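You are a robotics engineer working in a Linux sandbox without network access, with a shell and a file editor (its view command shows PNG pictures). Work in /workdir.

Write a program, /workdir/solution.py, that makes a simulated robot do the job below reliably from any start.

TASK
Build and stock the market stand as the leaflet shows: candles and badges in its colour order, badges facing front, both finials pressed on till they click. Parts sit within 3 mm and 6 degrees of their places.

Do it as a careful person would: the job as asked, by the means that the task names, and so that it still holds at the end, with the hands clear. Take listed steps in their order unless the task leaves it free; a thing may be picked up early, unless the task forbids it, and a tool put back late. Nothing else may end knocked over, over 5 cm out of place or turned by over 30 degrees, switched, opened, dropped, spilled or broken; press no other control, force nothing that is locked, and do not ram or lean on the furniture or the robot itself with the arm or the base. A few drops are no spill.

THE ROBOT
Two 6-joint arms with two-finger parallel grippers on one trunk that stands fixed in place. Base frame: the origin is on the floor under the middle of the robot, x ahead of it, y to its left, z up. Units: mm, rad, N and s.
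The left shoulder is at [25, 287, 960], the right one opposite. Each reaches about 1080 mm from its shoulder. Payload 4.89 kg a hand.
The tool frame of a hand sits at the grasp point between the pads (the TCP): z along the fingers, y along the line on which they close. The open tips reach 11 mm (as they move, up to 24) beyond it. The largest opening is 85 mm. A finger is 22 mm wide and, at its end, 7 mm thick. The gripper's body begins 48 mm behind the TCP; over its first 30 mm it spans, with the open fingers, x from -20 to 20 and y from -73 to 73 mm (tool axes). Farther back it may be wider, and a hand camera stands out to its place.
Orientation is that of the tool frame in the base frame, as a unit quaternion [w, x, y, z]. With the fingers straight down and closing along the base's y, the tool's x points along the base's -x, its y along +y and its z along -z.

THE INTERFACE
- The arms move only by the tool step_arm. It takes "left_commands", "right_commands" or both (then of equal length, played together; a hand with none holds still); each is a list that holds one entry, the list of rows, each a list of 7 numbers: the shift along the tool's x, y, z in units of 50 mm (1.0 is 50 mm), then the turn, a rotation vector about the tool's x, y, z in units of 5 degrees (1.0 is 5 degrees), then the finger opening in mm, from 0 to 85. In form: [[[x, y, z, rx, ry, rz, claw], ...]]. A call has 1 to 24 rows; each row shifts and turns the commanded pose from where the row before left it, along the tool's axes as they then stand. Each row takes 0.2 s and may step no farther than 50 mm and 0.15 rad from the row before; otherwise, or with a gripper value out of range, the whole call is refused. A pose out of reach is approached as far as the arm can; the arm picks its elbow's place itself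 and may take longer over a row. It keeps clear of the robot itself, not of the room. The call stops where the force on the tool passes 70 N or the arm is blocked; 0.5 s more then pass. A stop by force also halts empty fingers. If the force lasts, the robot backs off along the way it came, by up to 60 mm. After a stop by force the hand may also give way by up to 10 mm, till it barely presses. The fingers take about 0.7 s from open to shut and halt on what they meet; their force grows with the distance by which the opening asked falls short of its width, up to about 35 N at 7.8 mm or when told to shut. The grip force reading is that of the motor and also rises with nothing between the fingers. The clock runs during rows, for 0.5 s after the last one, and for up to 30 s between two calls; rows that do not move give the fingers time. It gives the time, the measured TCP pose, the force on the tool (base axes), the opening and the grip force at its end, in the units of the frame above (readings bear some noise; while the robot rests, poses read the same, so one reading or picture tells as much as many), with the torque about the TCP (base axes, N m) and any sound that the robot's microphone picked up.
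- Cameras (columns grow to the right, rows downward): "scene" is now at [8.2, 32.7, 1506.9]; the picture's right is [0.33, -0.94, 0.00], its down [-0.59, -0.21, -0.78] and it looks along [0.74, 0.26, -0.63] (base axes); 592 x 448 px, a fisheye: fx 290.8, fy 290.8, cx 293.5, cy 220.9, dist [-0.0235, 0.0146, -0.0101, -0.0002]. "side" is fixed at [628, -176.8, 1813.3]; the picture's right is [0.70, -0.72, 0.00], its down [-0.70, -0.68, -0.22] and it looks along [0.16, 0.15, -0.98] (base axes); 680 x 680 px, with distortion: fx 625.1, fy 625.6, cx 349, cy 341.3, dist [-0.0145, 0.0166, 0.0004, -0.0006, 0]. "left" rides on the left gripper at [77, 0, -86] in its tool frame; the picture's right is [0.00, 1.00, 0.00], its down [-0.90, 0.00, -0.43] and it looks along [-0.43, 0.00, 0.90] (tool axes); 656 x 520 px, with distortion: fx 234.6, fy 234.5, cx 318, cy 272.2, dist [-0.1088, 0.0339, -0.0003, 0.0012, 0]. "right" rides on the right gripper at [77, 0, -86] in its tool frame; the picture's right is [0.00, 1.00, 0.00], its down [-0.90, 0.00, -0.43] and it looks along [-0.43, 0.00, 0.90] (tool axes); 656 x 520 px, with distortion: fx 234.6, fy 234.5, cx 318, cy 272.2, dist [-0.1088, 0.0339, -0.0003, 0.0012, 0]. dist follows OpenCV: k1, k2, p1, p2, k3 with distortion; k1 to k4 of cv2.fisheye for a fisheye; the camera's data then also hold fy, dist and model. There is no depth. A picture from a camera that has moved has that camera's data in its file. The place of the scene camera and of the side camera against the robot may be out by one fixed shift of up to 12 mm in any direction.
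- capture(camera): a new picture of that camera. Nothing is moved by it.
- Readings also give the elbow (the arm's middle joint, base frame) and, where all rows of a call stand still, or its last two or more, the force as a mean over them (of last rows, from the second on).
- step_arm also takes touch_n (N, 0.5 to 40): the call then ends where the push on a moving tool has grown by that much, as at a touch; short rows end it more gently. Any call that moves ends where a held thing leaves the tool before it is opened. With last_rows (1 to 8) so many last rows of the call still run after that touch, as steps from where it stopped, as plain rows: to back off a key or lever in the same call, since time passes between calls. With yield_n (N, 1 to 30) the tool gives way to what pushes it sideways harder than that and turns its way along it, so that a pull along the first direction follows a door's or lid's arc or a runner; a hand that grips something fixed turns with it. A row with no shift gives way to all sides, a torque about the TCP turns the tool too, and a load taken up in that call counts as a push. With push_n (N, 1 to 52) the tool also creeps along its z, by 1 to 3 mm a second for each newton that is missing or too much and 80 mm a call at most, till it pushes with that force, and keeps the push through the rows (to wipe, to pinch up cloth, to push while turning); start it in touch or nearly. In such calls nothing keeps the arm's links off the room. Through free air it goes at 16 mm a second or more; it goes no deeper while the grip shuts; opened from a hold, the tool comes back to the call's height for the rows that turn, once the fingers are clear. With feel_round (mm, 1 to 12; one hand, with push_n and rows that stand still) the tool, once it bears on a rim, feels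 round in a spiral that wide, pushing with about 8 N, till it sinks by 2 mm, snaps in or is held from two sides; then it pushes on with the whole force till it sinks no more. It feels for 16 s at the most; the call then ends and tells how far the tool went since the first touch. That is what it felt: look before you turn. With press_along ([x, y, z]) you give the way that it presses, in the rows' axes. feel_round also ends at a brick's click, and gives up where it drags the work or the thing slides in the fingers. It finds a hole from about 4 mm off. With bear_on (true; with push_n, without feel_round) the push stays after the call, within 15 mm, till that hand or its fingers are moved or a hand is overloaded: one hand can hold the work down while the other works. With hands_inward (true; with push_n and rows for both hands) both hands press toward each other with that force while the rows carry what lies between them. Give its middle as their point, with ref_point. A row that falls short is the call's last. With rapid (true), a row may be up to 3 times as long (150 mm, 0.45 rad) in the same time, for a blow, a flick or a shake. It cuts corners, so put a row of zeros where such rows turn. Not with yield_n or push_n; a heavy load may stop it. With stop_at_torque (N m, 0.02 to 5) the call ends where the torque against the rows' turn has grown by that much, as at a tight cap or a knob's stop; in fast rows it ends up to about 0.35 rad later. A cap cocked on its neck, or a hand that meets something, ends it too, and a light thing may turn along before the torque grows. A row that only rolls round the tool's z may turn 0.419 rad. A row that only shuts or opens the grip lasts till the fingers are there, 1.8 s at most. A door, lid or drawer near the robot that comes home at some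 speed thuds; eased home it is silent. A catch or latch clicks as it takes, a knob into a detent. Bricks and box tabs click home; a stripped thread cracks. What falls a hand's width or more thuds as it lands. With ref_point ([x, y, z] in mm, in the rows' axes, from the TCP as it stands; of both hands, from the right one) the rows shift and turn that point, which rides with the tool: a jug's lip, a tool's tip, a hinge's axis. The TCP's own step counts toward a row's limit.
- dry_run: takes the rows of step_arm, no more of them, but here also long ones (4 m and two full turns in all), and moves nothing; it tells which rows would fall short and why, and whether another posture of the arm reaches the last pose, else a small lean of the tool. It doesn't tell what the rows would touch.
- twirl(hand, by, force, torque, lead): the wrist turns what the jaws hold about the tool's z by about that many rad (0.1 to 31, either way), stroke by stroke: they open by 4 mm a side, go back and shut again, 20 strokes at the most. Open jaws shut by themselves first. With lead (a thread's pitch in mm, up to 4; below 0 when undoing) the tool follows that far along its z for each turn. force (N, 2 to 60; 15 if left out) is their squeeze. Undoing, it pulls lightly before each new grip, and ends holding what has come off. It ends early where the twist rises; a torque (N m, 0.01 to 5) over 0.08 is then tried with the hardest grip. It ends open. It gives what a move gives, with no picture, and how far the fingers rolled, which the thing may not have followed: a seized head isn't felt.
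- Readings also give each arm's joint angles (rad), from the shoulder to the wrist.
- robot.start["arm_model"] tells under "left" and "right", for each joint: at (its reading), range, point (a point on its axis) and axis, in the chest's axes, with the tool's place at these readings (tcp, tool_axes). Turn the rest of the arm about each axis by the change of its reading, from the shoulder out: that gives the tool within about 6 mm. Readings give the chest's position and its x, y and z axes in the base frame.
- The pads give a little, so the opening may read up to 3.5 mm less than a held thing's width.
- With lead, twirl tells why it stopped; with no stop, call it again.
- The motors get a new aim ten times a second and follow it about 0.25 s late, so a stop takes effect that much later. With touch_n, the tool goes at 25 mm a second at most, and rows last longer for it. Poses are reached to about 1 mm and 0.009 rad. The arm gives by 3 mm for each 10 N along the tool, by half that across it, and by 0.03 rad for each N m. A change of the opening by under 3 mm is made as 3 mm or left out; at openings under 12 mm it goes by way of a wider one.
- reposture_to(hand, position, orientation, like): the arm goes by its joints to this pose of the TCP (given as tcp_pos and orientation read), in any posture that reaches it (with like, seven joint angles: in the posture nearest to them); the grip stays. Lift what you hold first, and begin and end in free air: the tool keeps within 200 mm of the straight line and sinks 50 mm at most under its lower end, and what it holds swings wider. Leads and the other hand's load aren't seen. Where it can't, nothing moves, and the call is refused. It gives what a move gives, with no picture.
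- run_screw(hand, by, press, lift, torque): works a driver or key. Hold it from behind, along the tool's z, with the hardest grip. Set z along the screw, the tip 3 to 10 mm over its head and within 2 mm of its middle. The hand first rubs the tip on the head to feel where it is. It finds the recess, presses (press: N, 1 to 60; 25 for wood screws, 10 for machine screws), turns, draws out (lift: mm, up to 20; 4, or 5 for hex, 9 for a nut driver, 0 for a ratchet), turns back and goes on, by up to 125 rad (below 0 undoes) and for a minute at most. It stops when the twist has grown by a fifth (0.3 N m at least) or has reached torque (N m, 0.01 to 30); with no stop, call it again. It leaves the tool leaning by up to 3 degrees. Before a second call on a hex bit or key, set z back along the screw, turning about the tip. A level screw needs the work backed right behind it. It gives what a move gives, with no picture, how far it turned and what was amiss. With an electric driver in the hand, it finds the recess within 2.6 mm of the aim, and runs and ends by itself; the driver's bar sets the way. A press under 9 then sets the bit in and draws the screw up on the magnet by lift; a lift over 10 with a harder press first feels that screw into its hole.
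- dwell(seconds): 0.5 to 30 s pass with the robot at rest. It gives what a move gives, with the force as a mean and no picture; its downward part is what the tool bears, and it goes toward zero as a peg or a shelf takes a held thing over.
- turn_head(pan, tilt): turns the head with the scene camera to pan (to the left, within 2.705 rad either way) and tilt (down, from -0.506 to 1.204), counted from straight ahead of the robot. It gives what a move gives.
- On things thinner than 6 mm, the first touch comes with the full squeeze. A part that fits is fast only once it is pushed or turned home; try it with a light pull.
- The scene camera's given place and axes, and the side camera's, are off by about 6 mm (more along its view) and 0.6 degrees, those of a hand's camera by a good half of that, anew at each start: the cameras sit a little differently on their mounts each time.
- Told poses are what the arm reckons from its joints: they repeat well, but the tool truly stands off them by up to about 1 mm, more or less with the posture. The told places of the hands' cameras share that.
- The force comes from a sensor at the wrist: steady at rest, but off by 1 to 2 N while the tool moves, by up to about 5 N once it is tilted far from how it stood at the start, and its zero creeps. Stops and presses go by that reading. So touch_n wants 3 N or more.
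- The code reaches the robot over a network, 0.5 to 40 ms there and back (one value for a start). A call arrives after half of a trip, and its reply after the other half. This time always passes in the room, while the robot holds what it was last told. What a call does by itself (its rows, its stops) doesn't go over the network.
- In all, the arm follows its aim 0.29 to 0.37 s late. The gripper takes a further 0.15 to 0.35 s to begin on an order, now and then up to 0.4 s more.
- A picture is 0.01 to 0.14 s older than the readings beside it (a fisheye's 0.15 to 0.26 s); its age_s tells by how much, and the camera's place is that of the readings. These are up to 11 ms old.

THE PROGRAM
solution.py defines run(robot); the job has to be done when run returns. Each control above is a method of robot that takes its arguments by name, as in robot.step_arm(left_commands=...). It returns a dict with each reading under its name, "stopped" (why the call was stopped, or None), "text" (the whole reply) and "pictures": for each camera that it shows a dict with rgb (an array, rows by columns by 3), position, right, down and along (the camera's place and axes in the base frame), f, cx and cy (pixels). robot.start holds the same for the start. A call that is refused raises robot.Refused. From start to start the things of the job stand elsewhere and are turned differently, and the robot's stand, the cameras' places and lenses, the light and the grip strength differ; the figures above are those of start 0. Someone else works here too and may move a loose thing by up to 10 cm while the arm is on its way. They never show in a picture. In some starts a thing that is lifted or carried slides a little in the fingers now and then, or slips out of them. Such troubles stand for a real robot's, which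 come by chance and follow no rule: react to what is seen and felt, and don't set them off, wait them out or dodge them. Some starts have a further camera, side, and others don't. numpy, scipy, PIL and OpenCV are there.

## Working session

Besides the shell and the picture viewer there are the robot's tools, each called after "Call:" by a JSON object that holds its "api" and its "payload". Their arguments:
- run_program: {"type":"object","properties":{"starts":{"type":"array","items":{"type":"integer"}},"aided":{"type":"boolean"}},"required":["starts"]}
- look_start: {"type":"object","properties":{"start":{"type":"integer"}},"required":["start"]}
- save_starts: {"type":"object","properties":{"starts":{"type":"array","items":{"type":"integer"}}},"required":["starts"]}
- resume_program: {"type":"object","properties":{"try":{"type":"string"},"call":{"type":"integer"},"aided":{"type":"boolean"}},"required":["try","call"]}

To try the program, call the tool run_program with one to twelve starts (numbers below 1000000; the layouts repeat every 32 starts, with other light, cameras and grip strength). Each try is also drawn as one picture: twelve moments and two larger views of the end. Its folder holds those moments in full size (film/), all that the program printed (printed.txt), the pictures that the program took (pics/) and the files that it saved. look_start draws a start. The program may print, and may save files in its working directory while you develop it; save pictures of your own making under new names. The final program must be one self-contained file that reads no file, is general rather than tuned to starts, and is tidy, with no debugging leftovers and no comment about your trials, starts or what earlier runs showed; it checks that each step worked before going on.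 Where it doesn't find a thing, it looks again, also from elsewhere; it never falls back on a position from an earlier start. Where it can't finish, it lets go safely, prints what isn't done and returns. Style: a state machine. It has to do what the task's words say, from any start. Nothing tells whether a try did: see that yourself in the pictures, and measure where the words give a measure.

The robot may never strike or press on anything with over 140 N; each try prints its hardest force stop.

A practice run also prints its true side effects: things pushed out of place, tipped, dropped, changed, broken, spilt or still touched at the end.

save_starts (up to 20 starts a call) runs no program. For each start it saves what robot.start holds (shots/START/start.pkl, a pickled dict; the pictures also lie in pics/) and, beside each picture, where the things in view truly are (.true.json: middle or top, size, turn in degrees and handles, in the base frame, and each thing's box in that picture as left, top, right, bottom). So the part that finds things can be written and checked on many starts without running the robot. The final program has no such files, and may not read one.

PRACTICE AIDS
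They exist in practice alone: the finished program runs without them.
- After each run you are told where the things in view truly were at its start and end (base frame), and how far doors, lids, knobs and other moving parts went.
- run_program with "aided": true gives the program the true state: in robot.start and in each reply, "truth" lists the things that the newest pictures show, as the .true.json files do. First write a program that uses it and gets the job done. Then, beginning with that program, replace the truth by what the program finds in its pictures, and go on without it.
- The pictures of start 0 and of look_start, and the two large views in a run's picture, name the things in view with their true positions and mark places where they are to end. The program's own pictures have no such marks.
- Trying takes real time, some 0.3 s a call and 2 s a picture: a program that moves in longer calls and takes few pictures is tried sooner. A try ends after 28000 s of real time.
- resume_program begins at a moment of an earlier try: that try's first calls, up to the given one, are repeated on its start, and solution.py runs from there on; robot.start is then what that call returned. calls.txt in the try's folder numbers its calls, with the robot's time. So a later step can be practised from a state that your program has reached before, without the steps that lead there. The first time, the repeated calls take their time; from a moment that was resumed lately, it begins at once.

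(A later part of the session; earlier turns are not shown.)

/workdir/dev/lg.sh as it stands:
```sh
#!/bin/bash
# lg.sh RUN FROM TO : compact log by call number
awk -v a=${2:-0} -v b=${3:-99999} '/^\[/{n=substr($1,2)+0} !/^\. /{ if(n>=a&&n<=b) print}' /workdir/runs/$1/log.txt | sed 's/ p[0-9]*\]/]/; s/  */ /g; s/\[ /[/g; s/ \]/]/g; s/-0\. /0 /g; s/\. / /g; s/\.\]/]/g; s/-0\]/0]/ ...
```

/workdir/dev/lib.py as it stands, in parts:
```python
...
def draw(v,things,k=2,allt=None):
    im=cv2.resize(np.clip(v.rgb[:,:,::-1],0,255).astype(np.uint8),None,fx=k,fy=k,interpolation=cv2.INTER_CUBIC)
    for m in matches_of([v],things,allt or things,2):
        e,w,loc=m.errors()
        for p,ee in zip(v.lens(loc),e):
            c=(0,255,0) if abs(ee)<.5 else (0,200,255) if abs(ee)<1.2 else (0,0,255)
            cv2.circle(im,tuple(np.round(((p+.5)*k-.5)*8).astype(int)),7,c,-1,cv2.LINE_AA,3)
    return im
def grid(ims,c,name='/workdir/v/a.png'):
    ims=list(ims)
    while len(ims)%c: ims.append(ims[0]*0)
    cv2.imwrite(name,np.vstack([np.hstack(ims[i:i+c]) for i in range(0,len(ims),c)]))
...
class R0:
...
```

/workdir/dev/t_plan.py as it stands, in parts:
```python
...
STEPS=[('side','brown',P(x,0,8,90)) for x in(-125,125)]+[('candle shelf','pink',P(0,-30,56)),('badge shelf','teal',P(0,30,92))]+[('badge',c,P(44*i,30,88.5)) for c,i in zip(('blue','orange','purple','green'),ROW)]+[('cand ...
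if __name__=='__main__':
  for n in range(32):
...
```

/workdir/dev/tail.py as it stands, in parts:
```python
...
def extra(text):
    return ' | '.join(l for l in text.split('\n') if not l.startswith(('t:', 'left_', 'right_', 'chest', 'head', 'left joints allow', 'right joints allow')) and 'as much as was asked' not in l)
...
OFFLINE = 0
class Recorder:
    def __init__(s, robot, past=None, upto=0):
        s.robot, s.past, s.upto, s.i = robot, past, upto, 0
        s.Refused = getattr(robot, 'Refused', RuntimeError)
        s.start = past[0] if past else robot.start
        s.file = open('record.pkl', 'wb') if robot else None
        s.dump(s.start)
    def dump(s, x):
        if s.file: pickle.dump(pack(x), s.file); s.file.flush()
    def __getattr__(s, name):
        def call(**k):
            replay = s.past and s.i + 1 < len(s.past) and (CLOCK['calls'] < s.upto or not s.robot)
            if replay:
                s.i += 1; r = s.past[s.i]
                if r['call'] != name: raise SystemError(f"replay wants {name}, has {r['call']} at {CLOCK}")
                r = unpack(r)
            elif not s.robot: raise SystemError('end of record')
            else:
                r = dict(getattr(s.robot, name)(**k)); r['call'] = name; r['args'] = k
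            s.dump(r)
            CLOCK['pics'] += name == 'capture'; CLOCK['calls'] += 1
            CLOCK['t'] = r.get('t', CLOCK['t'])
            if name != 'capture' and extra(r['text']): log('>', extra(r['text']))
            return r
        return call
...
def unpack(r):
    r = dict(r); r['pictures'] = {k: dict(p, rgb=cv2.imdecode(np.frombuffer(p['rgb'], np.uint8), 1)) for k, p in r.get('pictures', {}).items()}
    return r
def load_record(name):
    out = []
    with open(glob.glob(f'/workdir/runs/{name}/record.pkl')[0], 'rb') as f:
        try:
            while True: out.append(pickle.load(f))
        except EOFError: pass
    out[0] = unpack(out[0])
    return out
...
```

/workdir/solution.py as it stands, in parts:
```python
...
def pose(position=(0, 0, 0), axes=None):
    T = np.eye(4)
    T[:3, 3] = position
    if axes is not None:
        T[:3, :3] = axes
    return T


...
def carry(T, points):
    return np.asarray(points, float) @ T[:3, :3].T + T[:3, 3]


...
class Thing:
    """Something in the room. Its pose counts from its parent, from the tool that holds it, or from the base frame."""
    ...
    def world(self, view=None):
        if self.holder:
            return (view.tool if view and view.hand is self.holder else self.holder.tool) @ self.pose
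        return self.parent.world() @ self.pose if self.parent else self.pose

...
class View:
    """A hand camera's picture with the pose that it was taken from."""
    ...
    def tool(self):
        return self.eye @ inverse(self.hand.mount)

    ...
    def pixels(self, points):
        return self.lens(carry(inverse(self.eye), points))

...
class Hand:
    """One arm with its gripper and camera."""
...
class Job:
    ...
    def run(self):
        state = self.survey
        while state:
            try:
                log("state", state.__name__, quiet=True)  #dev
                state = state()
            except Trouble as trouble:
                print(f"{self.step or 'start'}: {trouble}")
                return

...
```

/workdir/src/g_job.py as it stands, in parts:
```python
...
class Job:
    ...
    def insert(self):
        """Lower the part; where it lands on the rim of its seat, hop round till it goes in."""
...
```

View /workdir/runs/009_start9/film.png

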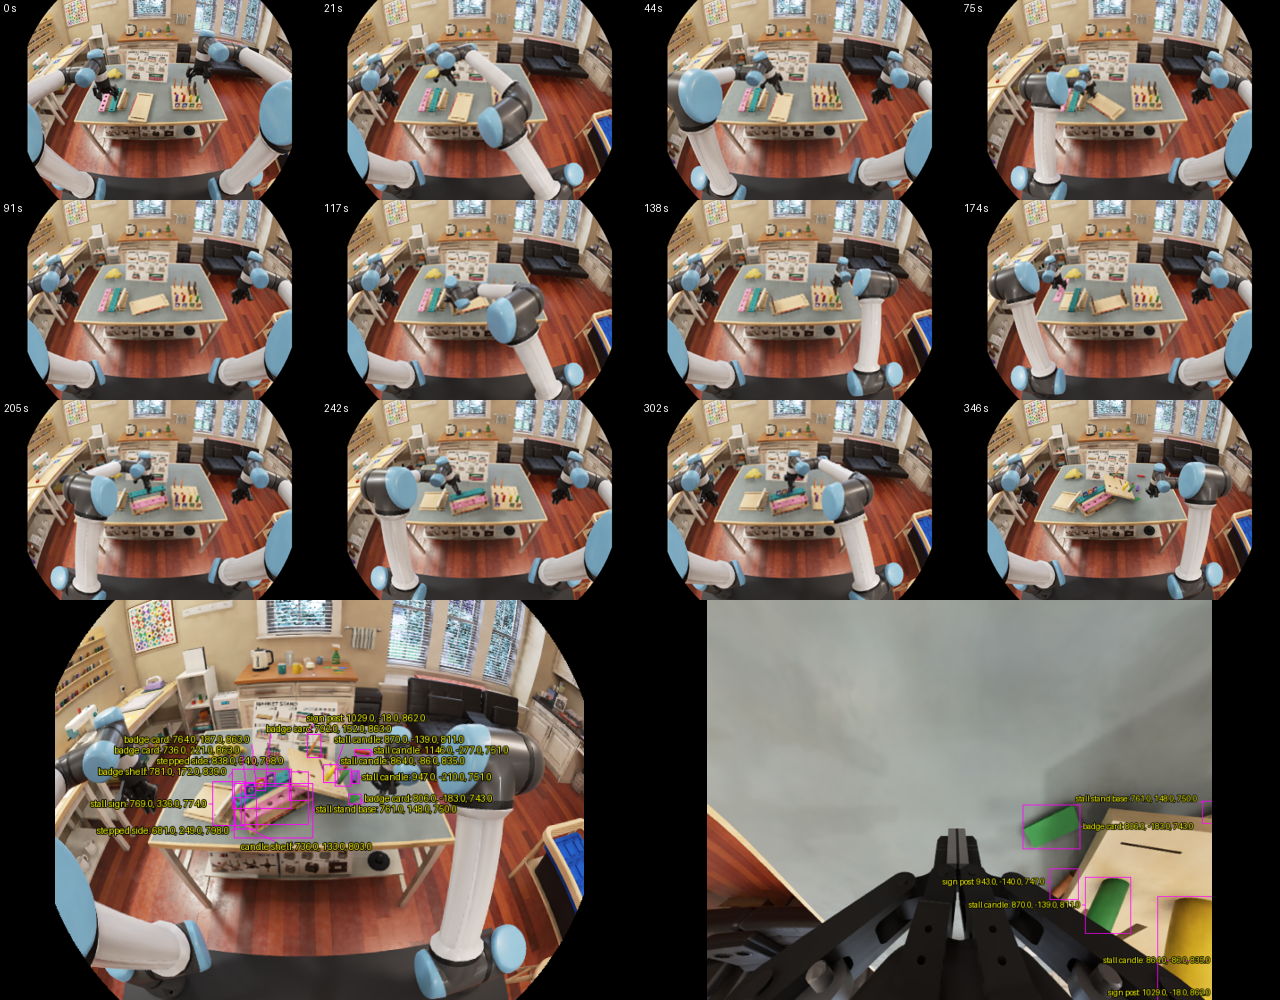

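```bash
cd /workdir && cat > dev/calls.py <<'E'
# calls.py RUN FROM TO
exec(open('/workdir/dev/lib.py').read()); exec(open('/workdir/dev/tail.py').read())
rec=load_record(sys.argv[1])
for i in range(int(sys.argv[2]),min(int(sys.argv[3])+1,len(rec))):
    r=rec[i]
    if r['call']=='capture': print(i,'capture'); continue
    h='left' if 'left_commands' in r['args'] else 'right'
    rows=r['args'].get(h+'_commands',[[]])[0]
    print(i,f"{r['t']:.1f}",h[0],len(rows),{k:v for k,v in r['args'].items() if k in('touch_n','push_n','yield_n')},r[h+'_tcp_pos'],'F',r[h+'_force'],'T',r[h+'_torque'],r[h+'_opening'],r[h+'_grip_force'],extra(r['text'])[:60],'STOP' if r['stopped'] else '')
E
python dev/calls.py 009_start9 221 227; python dev/calls.py 009_start9 200 205; echo; python dev/calls.py 009_start5 85 89;  python dev/calls.py 009_start5 63 67; python - <<'E'
import sys; sys.path.insert(0,'/workdir/dev')
exec(open('/workdir/dev/lib.py').read()); exec(open('/workdir/dev/tail.py').read())
print([k for k in load_record('009_start0')[516]], load_record('009_start0')[516].get('heard'))
E
echo 12; dev/lg.sh 009_start12 340 | grep -v 'at grip'; echo 17;  dev/lg.sh 009_start17 440
```

```text
221 313.3 r 1 {'touch_n': 4} [697.2, -291.3, 794.8] F [-0.3, 0.1, 0.3] T [-0.02, -0.03, -0.02] 14.7 0.3  
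222 314.3 r 2 {'touch_n': 4} [697.5, -289.3, 791.2] F [-0.2, -0.1, 0.3] T [0.01, -0.02, 0.01] 14.7 0.1  
223 315.8 r 1 {} [697.6, -289.3, 791.3] F [0.1, 0.3, 0.5] T [-0.03, 0.03, -0.24] 5.7 39.0  
224 317.4 r 5 {'touch_n': 15} [697.3, -290.2, 811.5] F [0.8, -0.3, -6.3] T [-0.1, 0.23, -0.4] 5.7 39.0  
225 319.1 r 5 {} [696.0, -289.4, 959.9] F [-0.1, 0.4, -8.8] T [-0.33, 0.99, 0.0] 6.1 38.9  
226 321.7 r 10 {} [793.6, -7.8, 965.9] F [0.4, -3.7, -5.4] T [-0.45, 0.6, -0.23] 6.1 39.2  
227 323.0 r 3 {} [794.3, -6.3, 901.9] F [1.3, -0.5, 3.0] T [-0.08, -0.1, -0.02] 5.7 39.0 heard: thud 
200 288.3 r 2 {'touch_n': 4} [702.4, -172.3, 790.8] F [-0.2, 0.3, 0.2] T [-0.03, -0.01, 0.0] 14.7 0.1  
201 289.6 r 1 {} [702.8, -172.3, 790.8] F [1.6, 0.3, 0.0] T [-0.06, -0.03, -0.02] 5.7 39.1  
202 291.2 r 5 {'touch_n': 15} [702.3, -172.2, 811.6] F [-0.2, 0.1, -0.4] T [0.0, -0.02, -0.02] 5.7 38.4  
203 292.9 r 5 {} [702.2, -171.7, 959.3] F [0.0, 0.2, -0.2] T [-0.02, 0.02, -0.01] 5.7 38.2  
204 294.9 r 7 {} [778.9, 34.6, 958.5] F [0.0, -0.1, 0.1] T [0.02, 0.0, -0.01] 5.7 38.5  
205 295.9 r 2 {} [779.3, 32.8, 900.0] F [-0.1, 0.5, 0.5] T [-0.08, 0.0, 0.0] 5.7 38.7  

85 131.3 r 1 {'touch_n': 4} [905.0, -457.3, 813.8] F [-0.4, -0.5, 0.2] T [0.08, -0.07, 0.03] 17.6 0.0  
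86 132.4 r 2 {'touch_n': 4} [905.1, -458.6, 811.9] F [0.1, -0.6, 0.7] T [0.1, 0.04, 0.03] 17.6 0.0  
87 133.9 r 1 {} [905.1, -458.4, 811.8] F [0.1, 0.4, 1.0] T [0.1, 0.04, 0.06] 8.7 41.9  
88 135.7 r 5 {'touch_n': 15} [905.2, -458.6, 831.9] F [-0.4, -0.5, -0.9] T [0.06, -0.1, 0.04] 8.7 41.3  
89 137.0 r 3 {} [904.9, -459.0, 926.8] F [0.3, -0.3, -0.1] T [0.02, 0.02, 0.01] 0.0 33.9 stopped in row 3 (right hand): the held thing left the tool; STOP
63 99.3 r 2 {'touch_n': 4} [903.5, -402.3, 813.3] F [-0.2, -0.2, 0.9] T [0.03, 0.01, 0.06] 17.6 0.1  
64 100.6 r 1 {} [903.5, -402.3, 813.3] F [-0.1, -0.6, 0.9] T [0.07, 0.02, 0.08] 8.7 41.9  
65 102.3 r 5 {'touch_n': 15} [903.8, -402.1, 834.1] F [-0.1, -1.0, 0.0] T [0.14, -0.01, 0.07] 8.7 42.3  
66 104.0 r 4 {} [904.0, -403.4, 958.2] F [-0.6, -0.5, -0.4] T [0.05, -0.08, 0.05] 8.7 42.1  
67 107.9 r 16 {} [743.7, 66.7, 959.9] F [0.1, -0.6, 0.4] T [0.09, 0.06, 0.07] 8.7 41.5  
['stopped', 'text', 't', 'left_tcp_pos', 'left_orientation', 'left_force', 'left_torque', 'left_opening', 'left_grip_force', 'left_joint angles', 'left_elbow', 'right_tcp_pos', 'right_orientation', 'right_force', 'right_torque', 'right_opening', 'right_grip_force', 'right_joint angles', 'right_elbow', "right joints allow a turn about the tool's z of", 'chest position', 'chest axes', 'head pan, tilt', 'heard', 'pictures', 'call', 'args'] snap
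12
[341 446s] spot [-0.2 0.2 -0.1] (39, 70) 0.73 skew [0.2 0 0.6]
[344 450s] spot [-0.2 0.5 0] (24, 64) 0.84 skew [0.3 0 1.1]
[347 454s] grasp 21.1 [0 -0.9 1.3] [0.2 -0.1 0]
[352 460s] align part [0 0.3 -0.8 0.1 0.3 0] (50, 52) base [-0.1 -0.5 0 0 0 0] (465, 544) skew [0.2 -0.1 0.3]
[354 463s] sink 9 [-0.1 -0.8 40.5 -0.3 0.2 0.1] [0.3 -0.4 0.3]
[355 465s] sink 12 [-0.3 -0.3 6.2 -0.3 0.2 0.1] [0.2 0 0]
[356 467s] sink 10 [-0.1 -0.2 0.3 -0.2 0.3 0.1] [-0.4 -1.1 6.3]
[359 471s] verify [0.9 1 -0.6 -0.6 -0.2 0.2] (41, 42) 1.0
[359 471s] == amber post right [0 16 0] 0.5
[363 475s] spot [0.1 0.4 -0.4] (124, 127) 1.0 skew [0.2 0.1 0.9]
[366 480s] spot [-0.3 0.3 -0.5] (81, 104) 0.95 skew [0.2 0 0.6]
[369 483s] grasp 13.9 [-0.3 -0.7 1.1] [-1.1 -0.6 0.1]
[374 491s] align part [2.1 0 -0.1 0.1 -1 0] (39, 55) base [-0.6 -0.9 0 0 0 -0.3] (288, 323) skew [-0.1 -0.1 -0.2]
[377 495s] sink 9 [-0.4 -0.4 11.1 -0.2 -0.3 -0.2] TOUCH [0.9 0 2.3]
[380 498s] sink 9 [0.5 -1.1 11.2 -0.2 -0.3 -0.2] TOUCH [0.6 -0.1 2]
[384 503s] sink 9 [0.5 0.2 3.1 -0.1 -0.4 -0.2] [1 0.2 0.4]
[385 504s] sink 10 [1.2 0.4 -0.5 -0.2 -0.5 -0.2] [0.2 0.6 4.2]
[388 507s] verify [0 0.2 0 1 -0.5 0.4] (2, 125) 0.03
[388 507s] == amber post right [0 16 0] 0.4
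[392 512s] spot [-0.4 0.7 -0.4] (122, 127) 1.0 skew [0.2 0.1 0.6]
[395 517s] spot [-0.1 -0.3 -0.4] (74, 105) 0.95 skew [0.1 0.1 0.3]
[398 520s] grasp 13.9 [-0.4 -0.4 1] [0.2 0.8 0.1]
[403 526s] align part [-0.3 0.3 0.2 0.2 0.1 0] (49, 58) base [0.7 0.7 0 0 0 0.2] (383, 506) skew [-0.1 0.1 -0.3]
[407 531s] sink 9 [0.3 -0.5 3.6 0.3 0.1 -0.3] [-0.3 -0.4 0.4]
[408 533s] sink 10 [0.3 -0.3 -0.3 0.2 0 -0.3] [-0.1 -0.5 6.7]
[411 536s] verify [0 1.2 -0.6 0.4 0.5 0.2] (121, 125) 1.0
[411 536s] == cream sign left [0 16 0] 0.5
[416 544s] spot [-0.2 -0.2 0.4] (148, 148) 1.0 skew [0 0 0]
[419 548s] spot [1.1 -0.3 -0.6] (126, 136) 1.0 skew [0.1 0 -0.1]
[422 551s] grasp 16.1 [-0.3 -1.5 0.3] [0.4 0.5 -0.3]
[427 559s] align part [-0.3 0.1 -0.1 -0.1 0 0.2] (83, 96) base [0.5 -0.3 0 0 0 0.1] (363, 421) skew [0.1 0 0.1]
[431 563s] sink 9 [0.5 -0.2 37.3 0 0.1 0] [-0.2 -0.4 -0.4]
[432 566s] sink 12 [0.4 0.1 6.7 0 0.1 0] [0 -0.4 -0.7]
[433 568s] sink 10 [0.4 -0.2 -2.2 0 -0.6 0] [-0.2 -0.4 2]
[436 570s] verify [1.4 -0.5 -5.9 -0.1 -3.1 0.8] (100, 125) 1.0
[436 570s] == red finial right [0 16 0] 1.7
[441 581s] spot [1.6 0 0] (21, 21) 1.0 skew [0.1 0 0.2]
[444 584s] spot [1.1 0.2 0.1] (22, 22) 1.0 skew [0.2 0 0.6]
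[447 587s] grasp 19.2 [0.3 -0.2 0.4] [-0.1 0.5 -0.5]
[452 595s] align part [0.3 0 0 0 -0.4 0] (11, 11) base [-1 0.5 0 0 0 -0.1] (283, 413) skew [0 0 -0.1]
[454 598s] sink 9 [0.2 -0.1 1.4 -0.2 -0.1 0] [0 -0.4 0.4]
[455 599s] sink 10 [0 0.2 -3.2 -0.2 -0.1 0] [0.2 -0.5 0.9]
[456 600s] pressed [0.2 0.2 -21.1 -0.2 -0.1 0] [0.4 -0.1 0.6]
[459 603s] verify [-1.2 -1.5 0.7 -0.1 0 0] (4, 22) 0.02
[459 603s] == red finial right [0 8 0] 1.8
[463 608s] spot [0.6 -0.1 0] (21, 21) 1.0 skew [0.1 0 0.7]
[466 611s] spot [1.4 0.6 0] (19, 22) 1.0 skew [0.2 0 0.6]
[469 614s] grasp 19.2 [0.4 -0.2 0.1] [0.2 -0.3 0.3]
[474 622s] align part [0.1 -0.1 -0.1 0 -0.2 0] (10, 10) base [1.1 -0.6 0 0 0 0] (249, 354) skew [0 0 -0.3]
[476 625s] sink 9 [0.3 -0.2 1.2 0.1 0 -0.4] [0.9 -0.6 -0.3]
[477 626s] sink 10 [0.1 -0.1 -0.5 0.2 0 -0.4] [0.2 -0.8 5.3]
[478 627s] pressed [-0.4 0.2 -17.2 -0.3 0.1 -0.3] [1.3 -1 0.4]
[481 630s] verify [1.1 0.2 0 0 0 0] (0, 21) 0.0
17
[443 578s] align part [1.2 -0.5 -0.5 -0.3 -0.6 0] (48, 57) base [-0.8 0.3 0 0 0 0.1] (331, 358) skew [-0.1 -0.1 -0.4]
[447 582s] sink 9 [-0.1 -0.9 10.5 0 0.1 0.1] TOUCH [0.8 0.4 0.8]
[451 587s] sink 9 [2.2 -0.3 4.5 0 0.1 0.1] [0.4 -0.1 -0.2]
[452 588s] sink 10 [2.3 -0.5 -0.6 0 0.1 0.1] [0.4 0.2 3.3]
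[455 591s] verify [2 0 -1.3 0.3 -1 -0.2] (117, 126) 0.99
[455 591s] == cream sign left [0 8 0] 0.0
[461 602s] spot [-0.1 0 0.9] (148, 148) 1.0 skew [0 0 0.1]
[464 606s] spot [0.2 0 -0.1] (116, 125) 1.0 skew [0 0 0]
[466 608s] at grip [-0.2 0.3 0.2] None [0.6 0.5 -0.4]
[467 609s] grasp 16.0 [0.9 1 -0.4] [-0.1 -0.2 0.1]
[472 615s] align part [-0.2 -0.2 -0.7 0 -0.1 -0.1] (60, 67) base [-0.2 0.2 0 0 0 0] (245, 326) skew [0 0 0.1]
[475 619s] sink 9 [0.2 -0.5 37.7 0 0.1 -0.1] [1 0.5 -0.9]
[476 621s] sink 12 [0.3 0 35.5 -0.1 -0.2 -0.1] TOUCH [1.1 0.4 0.8]
[477 622s] sink 10 [0.4 -0.1 35.5 -0.1 -0.2 -0.1] TOUCH [1.3 0.3 0.5]
[478 625s] sink 25 [1 0.6 35.7 0.2 -0.7 -0.2] TOUCH [1.2 0.2 1.9]
```

View /workdir/runs/009_start5/film.png

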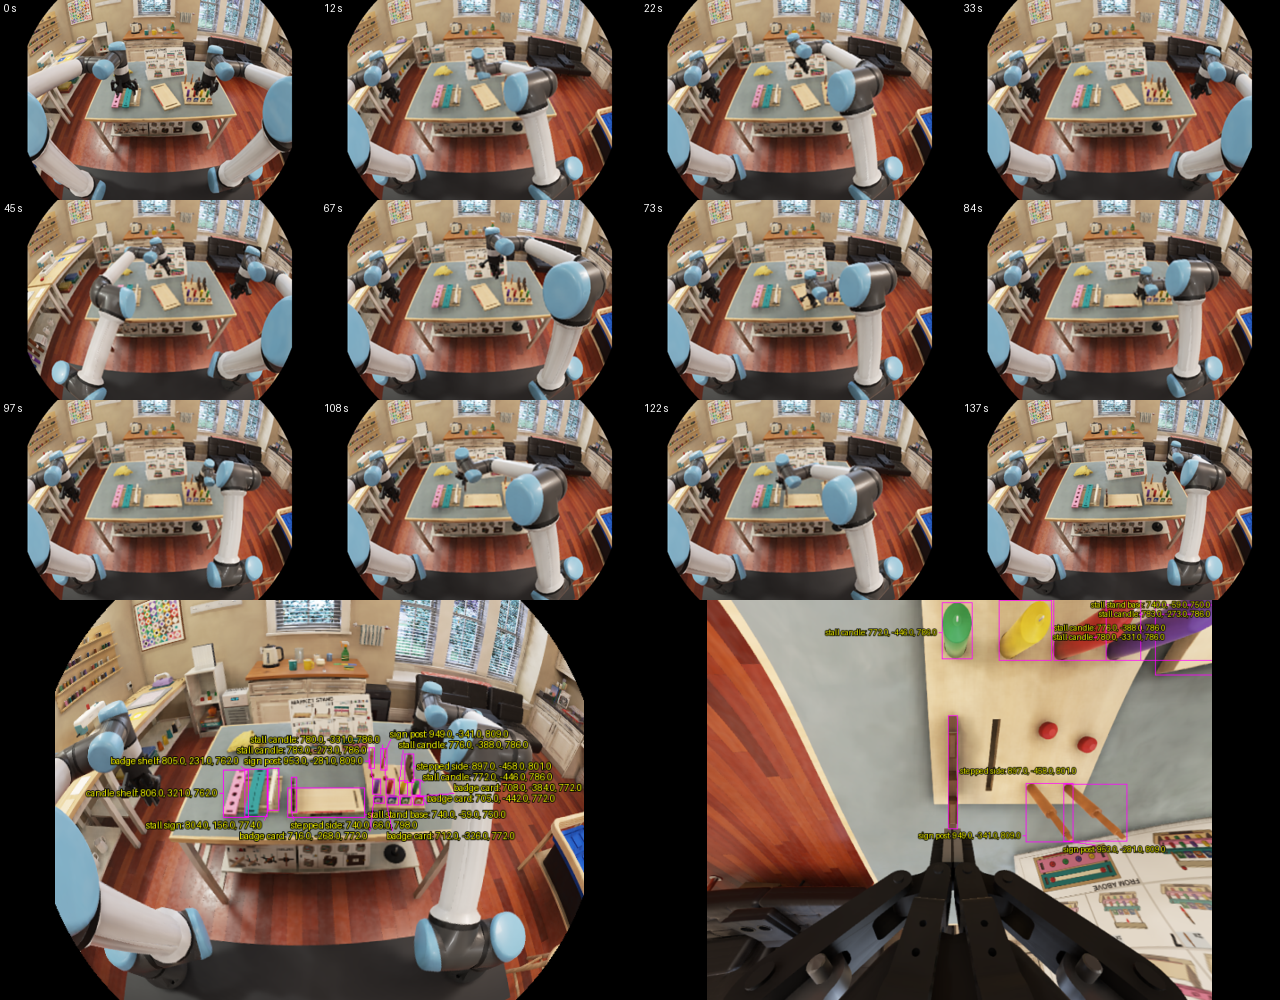

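```bash
cd /workdir && cat > dev/cases.py <<'E'
# replay a run with its own solution.py; save every fit's inputs as plain data
import sys,pickle,os,copy
def make(run):
    G={'__name__':'sol'}; exec(compile(open(f'/workdir/runs/{run}/solution.py').read(),'sol','exec'),G)
    G['OFFLINE']=1; G['log']=lambda *a,**k:None; G['print']=lambda *a,**k:None
    out=[]; fit=G['fit']; V=G['View']; init=V.__init__
    def vinit(s,*a): init(s,*a); s.call=G['CLOCK']['calls']
    V.__init__=vinit
    rec=G['Recorder'](None,G['load_record'](run)); job=G['Job'](rec)
    def spy(views,free,others,*a,**k):
        allt=list(dict.fromkeys([*others,*free]))
        st=sys._getframe(1); names=[]
        while st: names.append(st.f_code.co_name); st=st.f_back
        c=dict(call=G['CLOCK']['calls'],who=names[:3],args=a,kw=k,step=str(job.step),
          things=[(t.kind,t.colour,t.pose.copy(),allt.index(t.parent) if t.parent else None,t.holder.name if t.holder else None,t.pivot.copy()) for t in allt],
          free={allt.index(t):v for t,v in free.items()},part=allt.index(job.plan.part) if job.plan and job.plan.part in allt else None,
          views=[(v.call,v.hand.name,v.opening,v.wobble.copy()) for v in views],
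          hands={h.name:(h.mount.copy(),h.gain.copy(),h.tool.copy()) for h in job.hands})
        r=fit(views,free,others,*a,**k); c['after']=[t.pose.copy() for t in allt]; out.append(c); return r
    G['fit']=spy
    try: job.run()
    except SystemError as e: print(e)
    pickle.dump(out,open(f'/workdir/runs/{run}/cases.pkl','wb'))
if __name__=='__main__':
    for r in sys.argv[1:]: make(r)
E
cat >> dev/lib.py <<'E'

exec(open('/workdir/dev/tail.py').read()); OFFLINE=1
_REC={}
def record(run):
    if run not in _REC: _REC[run]=load_record(run)
    return _REC[run]
def cases(run):
    if not os.path.exists(f'/workdir/runs/{run}/cases.pkl'): os.system(f'python /workdir/dev/cases.py {run}')
    return pickle.load(open(f'/workdir/runs/{run}/cases.pkl','rb'))
class Case:
    def __init__(s,run,c,after=False):
        if isinstance(c,int): c=[x for x in cases(run) if x['call']==c][0]
        rec=record(run); s.c=c; s.hands={n:Hand(R0(rec[0]),n) for n in('left','right')}
        for n,(m,g,t) in c['hands'].items(): h=s.hands[n]; h.mount,h.gain,h.tool=m.copy(),g.copy(),t.copy()
        s.things=[Thing(k,col,(c['after'][i] if after else T).copy()) for i,(k,col,T,*_) in enumerate(c['things'])]
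        for t,(_,_,_,p,h,pv) in zip(s.things,c['things']): t.parent=None if p is None else s.things[p]; t.holder=s.hands.get(h); t.pivot=pv
        s.free={s.things[i]:v for i,v in c['free'].items()}; s.part=None if c['part'] is None else s.things[c['part']]
        s.views=[]
        for call,n,op,w in c['views']:
            v=View(s.hands[n],unpack(rec[call])['pictures'][n],op); v.wobble=w.copy(); s.views.append(v)
        s.view=s.views[-1]; s.base=s.things[0]
    def fit(s): fit(s.views,s.free,s.things,*s.c['args'],**s.c['kw']); return s
def crop(v,things,allt,point,r=80,k=4,dots=True):
    u=v.pixels(np.array([point]))[0]; im=draw(v,things if dots else [],k,allt)
    x,y=np.clip(u[0],r,656-r)*k,np.clip(u[1],r,520-r)*k
    return im[int(y-r*k):int(y-r*k)+2*r*k,int(x-r*k):int(x-r*k)+2*r*k]
E
time python dev/cases.py 009_start0 009_start12 009_start17 009_start26 009_start9 009_start5
cat > /tmp/a.py <<'E'
exec(open('/workdir/dev/lib.py').read())
ims=[]
for run,c in (('009_start0',295),('009_start0',322),('009_start0',372),('009_start0',420),('009_start17',443),('009_start12',374)):
    k=Case(run,c).fit(); ims.append(crop(k.view,list(k.free),k.things,carry(k.part.world(k.view),(0,0,30)),70,4))
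grid(ims,3)
E
python /tmp/a.py
```

```text
real	1m35.795s
user	1m53.597s
sys	0m1.337s
```

View /workdir/v/a.png

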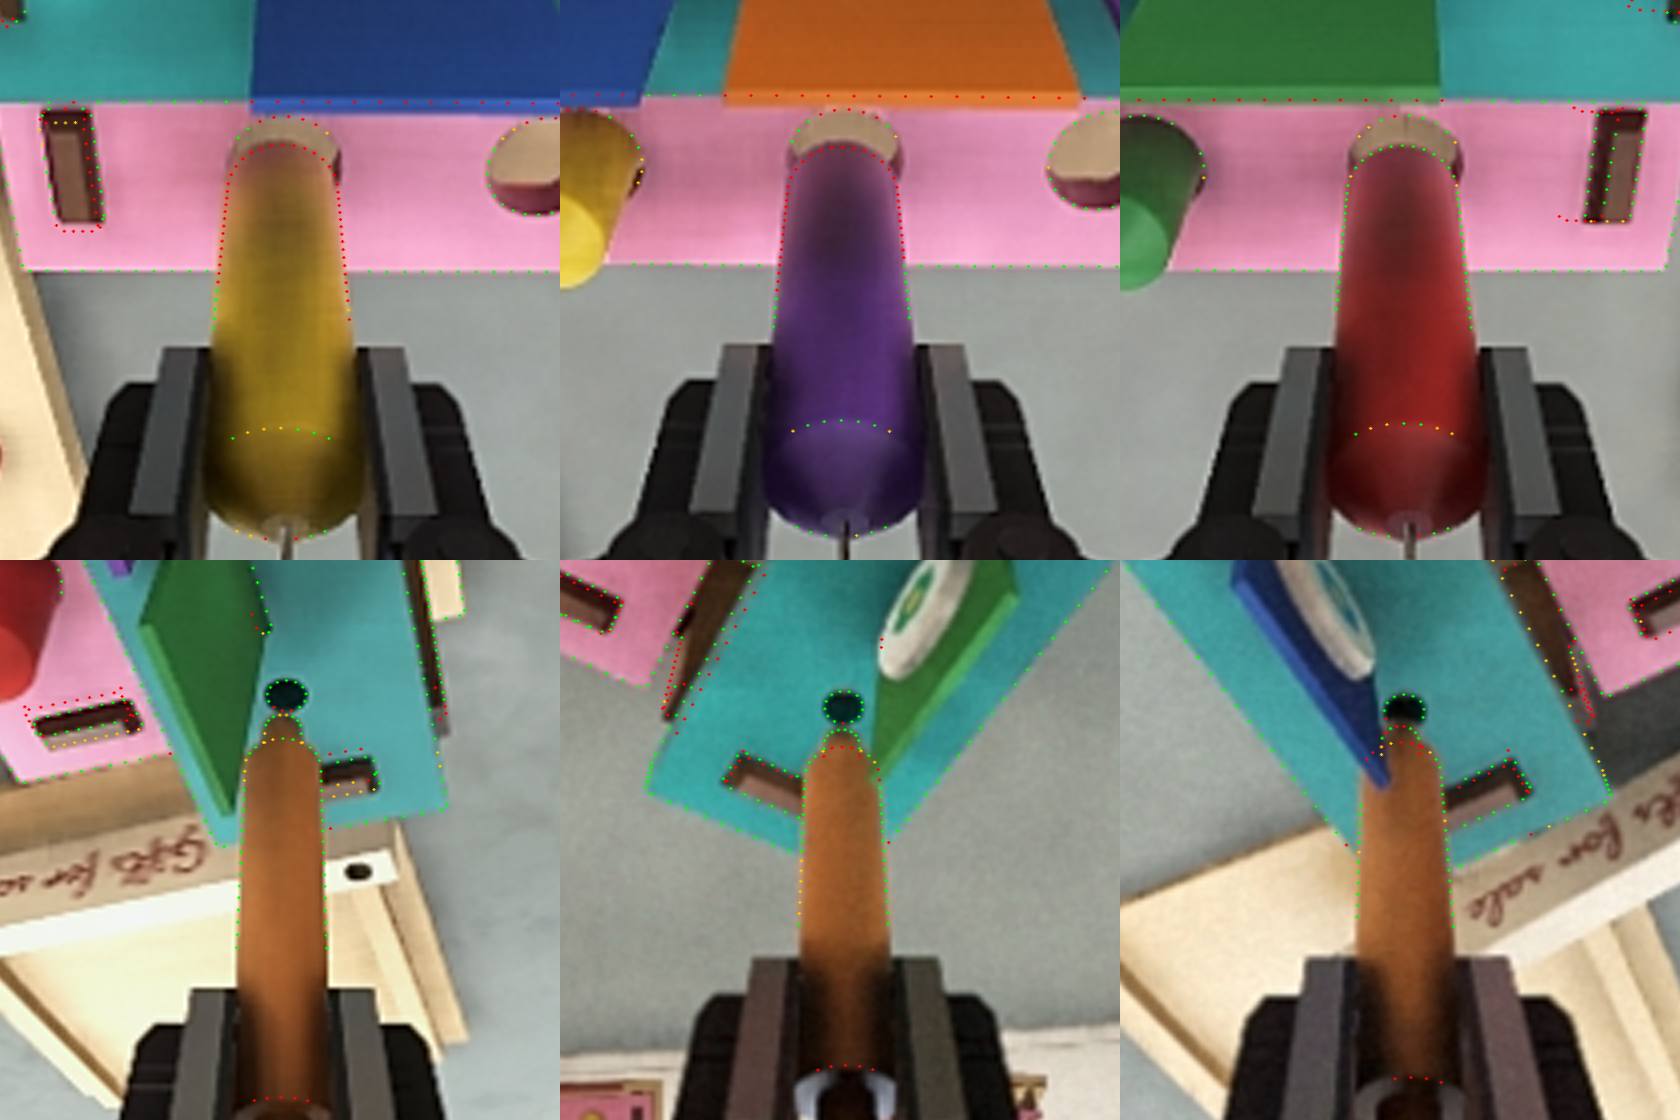

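```bash
cd /workdir && python dev/calls.py 009_start12 369 388; cat > /tmp/a.py <<'E'
exec(open('/workdir/dev/lib.py').read())
ims=[]
for run,c in (('009_start12',366),('009_start12',388),('009_start12',403),('009_start26',84)):
    k=Case(run,c); ims.append(draw(k.view,[k.part],1,k.things))
grid(ims,2)
E
python /tmp/a.py
```

```text
369 482.9 r 1 {} [942.1, -175.9, 831.6] F [-0.3, -0.7, 1.1] T [0.13, -0.05, 0.05] 13.9 24.7  
370 484.5 r 5 {'touch_n': 15} [942.6, -176.1, 851.3] F [-0.2, -0.6, 0.0] T [0.09, -0.06, 0.02] 13.9 24.8  
371 486.2 r 5 {} [943.0, -177.2, 999.4] F [-0.2, -0.9, -0.6] T [0.16, -0.08, 0.01] 13.9 25.0  
372 489.7 r 14 {} [712.9, 197.9, 1002.8] F [-0.2, -0.4, 0.5] T [0.05, -0.03, -0.01] 13.9 24.8  
373 490.7 r 2 {} [712.7, 196.6, 939.8] F [0.2, 0.8, 1.2] T [-0.15, 0.06, -0.01] 13.9 24.9  
374 capture
375 491.8 r 1 {} [711.6, 197.9, 934.3] F [0.6, -0.6, 0.5] T [0.09, 0.06, 0.05] 13.9 24.6  
376 492.6 r 1 {} [711.8, 196.9, 933.6] F [0.3, -0.4, 0.7] T [0.05, 0.03, 0.0] 13.9 24.9  
377 494.6 r 7 {'touch_n': 9} [711.7, 196.5, 930.5] F [0.9, 0.0, 2.3] T [-0.06, 0.06, 0.02] 13.9 24.5  STOP
378 495.4 r 1 {} [711.5, 196.8, 932.4] F [0.2, -0.2, 1.0] T [-0.01, 0.04, 0.01] 13.9 24.9  
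379 496.2 r 1 {} [712.7, 196.7, 933.4] F [0.6, -0.6, 0.0] T [0.09, 0.07, 0.03] 13.9 25.0  
380 498.1 r 7 {'touch_n': 9} [712.7, 197.0, 930.6] F [0.6, -0.1, 2.0] T [-0.04, 0.05, 0.0] 13.9 25.2  STOP
381 498.9 r 1 {} [712.6, 196.8, 932.5] F [0.8, -0.3, 0.3] T [0.04, 0.1, 0.01] 13.9 24.9  
382 499.9 r 1 {} [712.7, 197.9, 932.9] F [1.0, -0.1, 0.2] T [-0.01, 0.12, 0.03] 13.9 24.8  
383 500.7 r 1 {} [711.6, 198.0, 933.3] F [1.1, -0.3, 0.5] T [0.04, 0.13, 0.04] 13.9 24.9  
384 502.7 r 7 {'touch_n': 9} [711.7, 197.4, 922.5] F [1.0, 0.2, 0.4] T [0.04, 0.07, 0.03] 13.9 24.8  
385 504.3 r 5 {'touch_n': 10} [711.6, 198.0, 918.9] F [0.2, 0.6, 4.2] T [0.05, 0.09, 0.03] 13.9 24.8  
386 505.5 r 1 {} [711.7, 198.0, 916.5] F [0.7, -0.2, 0.6] T [0.0, 0.08, 0.01] 22.8 0.1  
387 507.3 r 6 {} [712.1, 197.9, 998.5] F [0.0, -1.2, 0.0] T [0.18, -0.02, -0.01] 22.8 0.1  
388 capture
```

View /workdir/v/a.png

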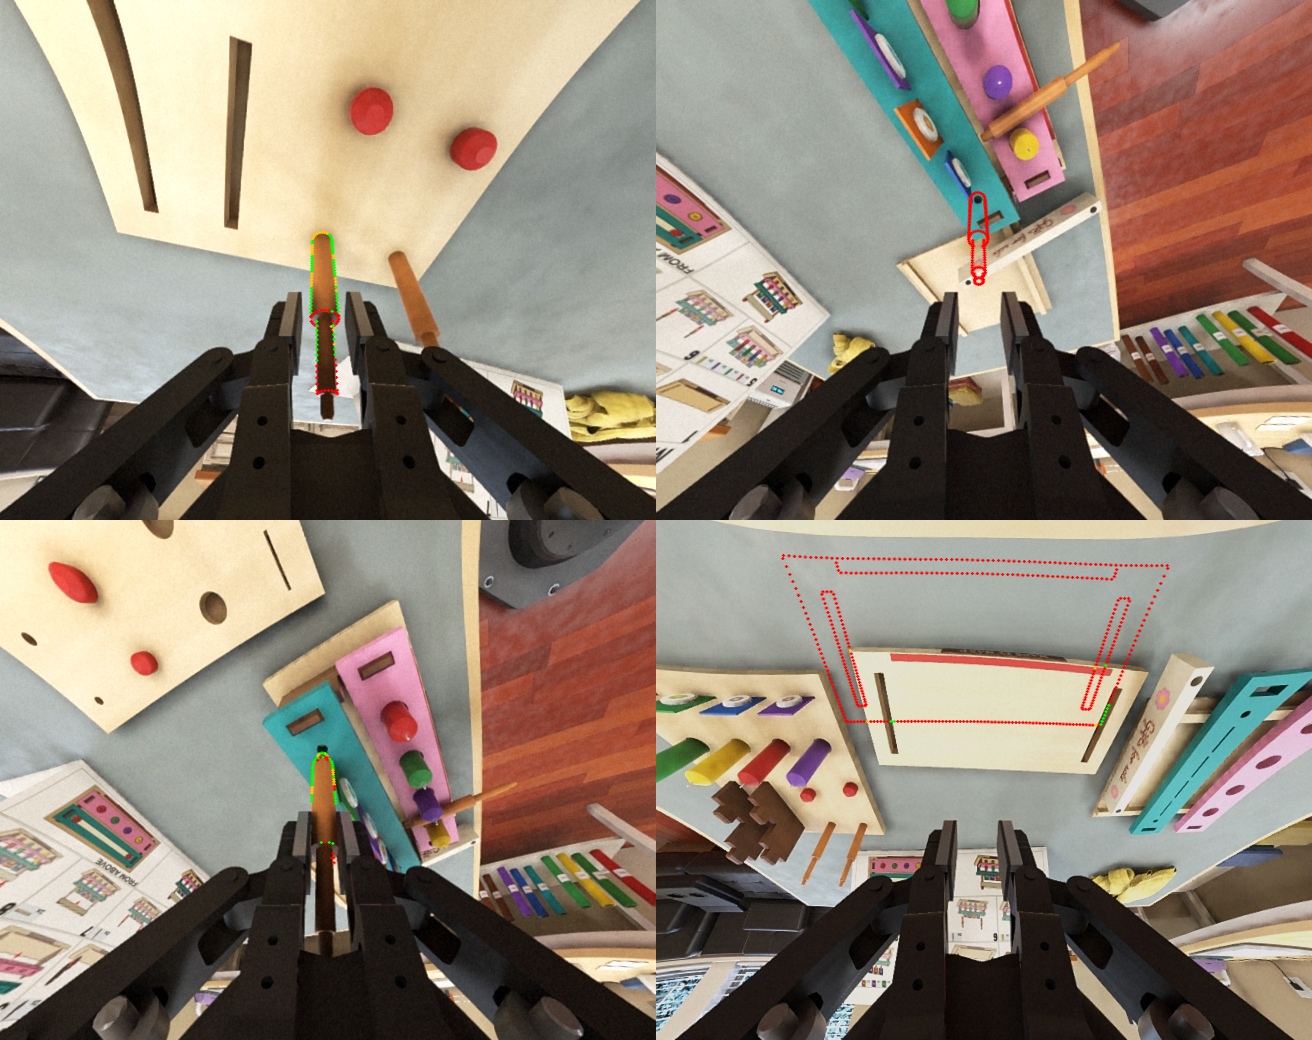

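```bash
cd /workdir && cat > /tmp/a.py <<'E'
exec(open('/workdir/dev/lib.py').read())
ims=[]
for run,c,r,kk,z in (('009_start0',476,56,5,0),('009_start0',535,56,5,0),('009_start0',468,56,5,0),('009_start9',217,56,5,30),('009_start9',220,140,2,30),('009_start0',177,70,4,20)):
    k=Case(run,c).fit(); ims.append(crop(k.view,list(k.free),k.things,carry(k.part.world(k.view),(0,0,z)),r,kk))
grid(ims,3)
E
python /tmp/a.py
```

```text
(no output)
```

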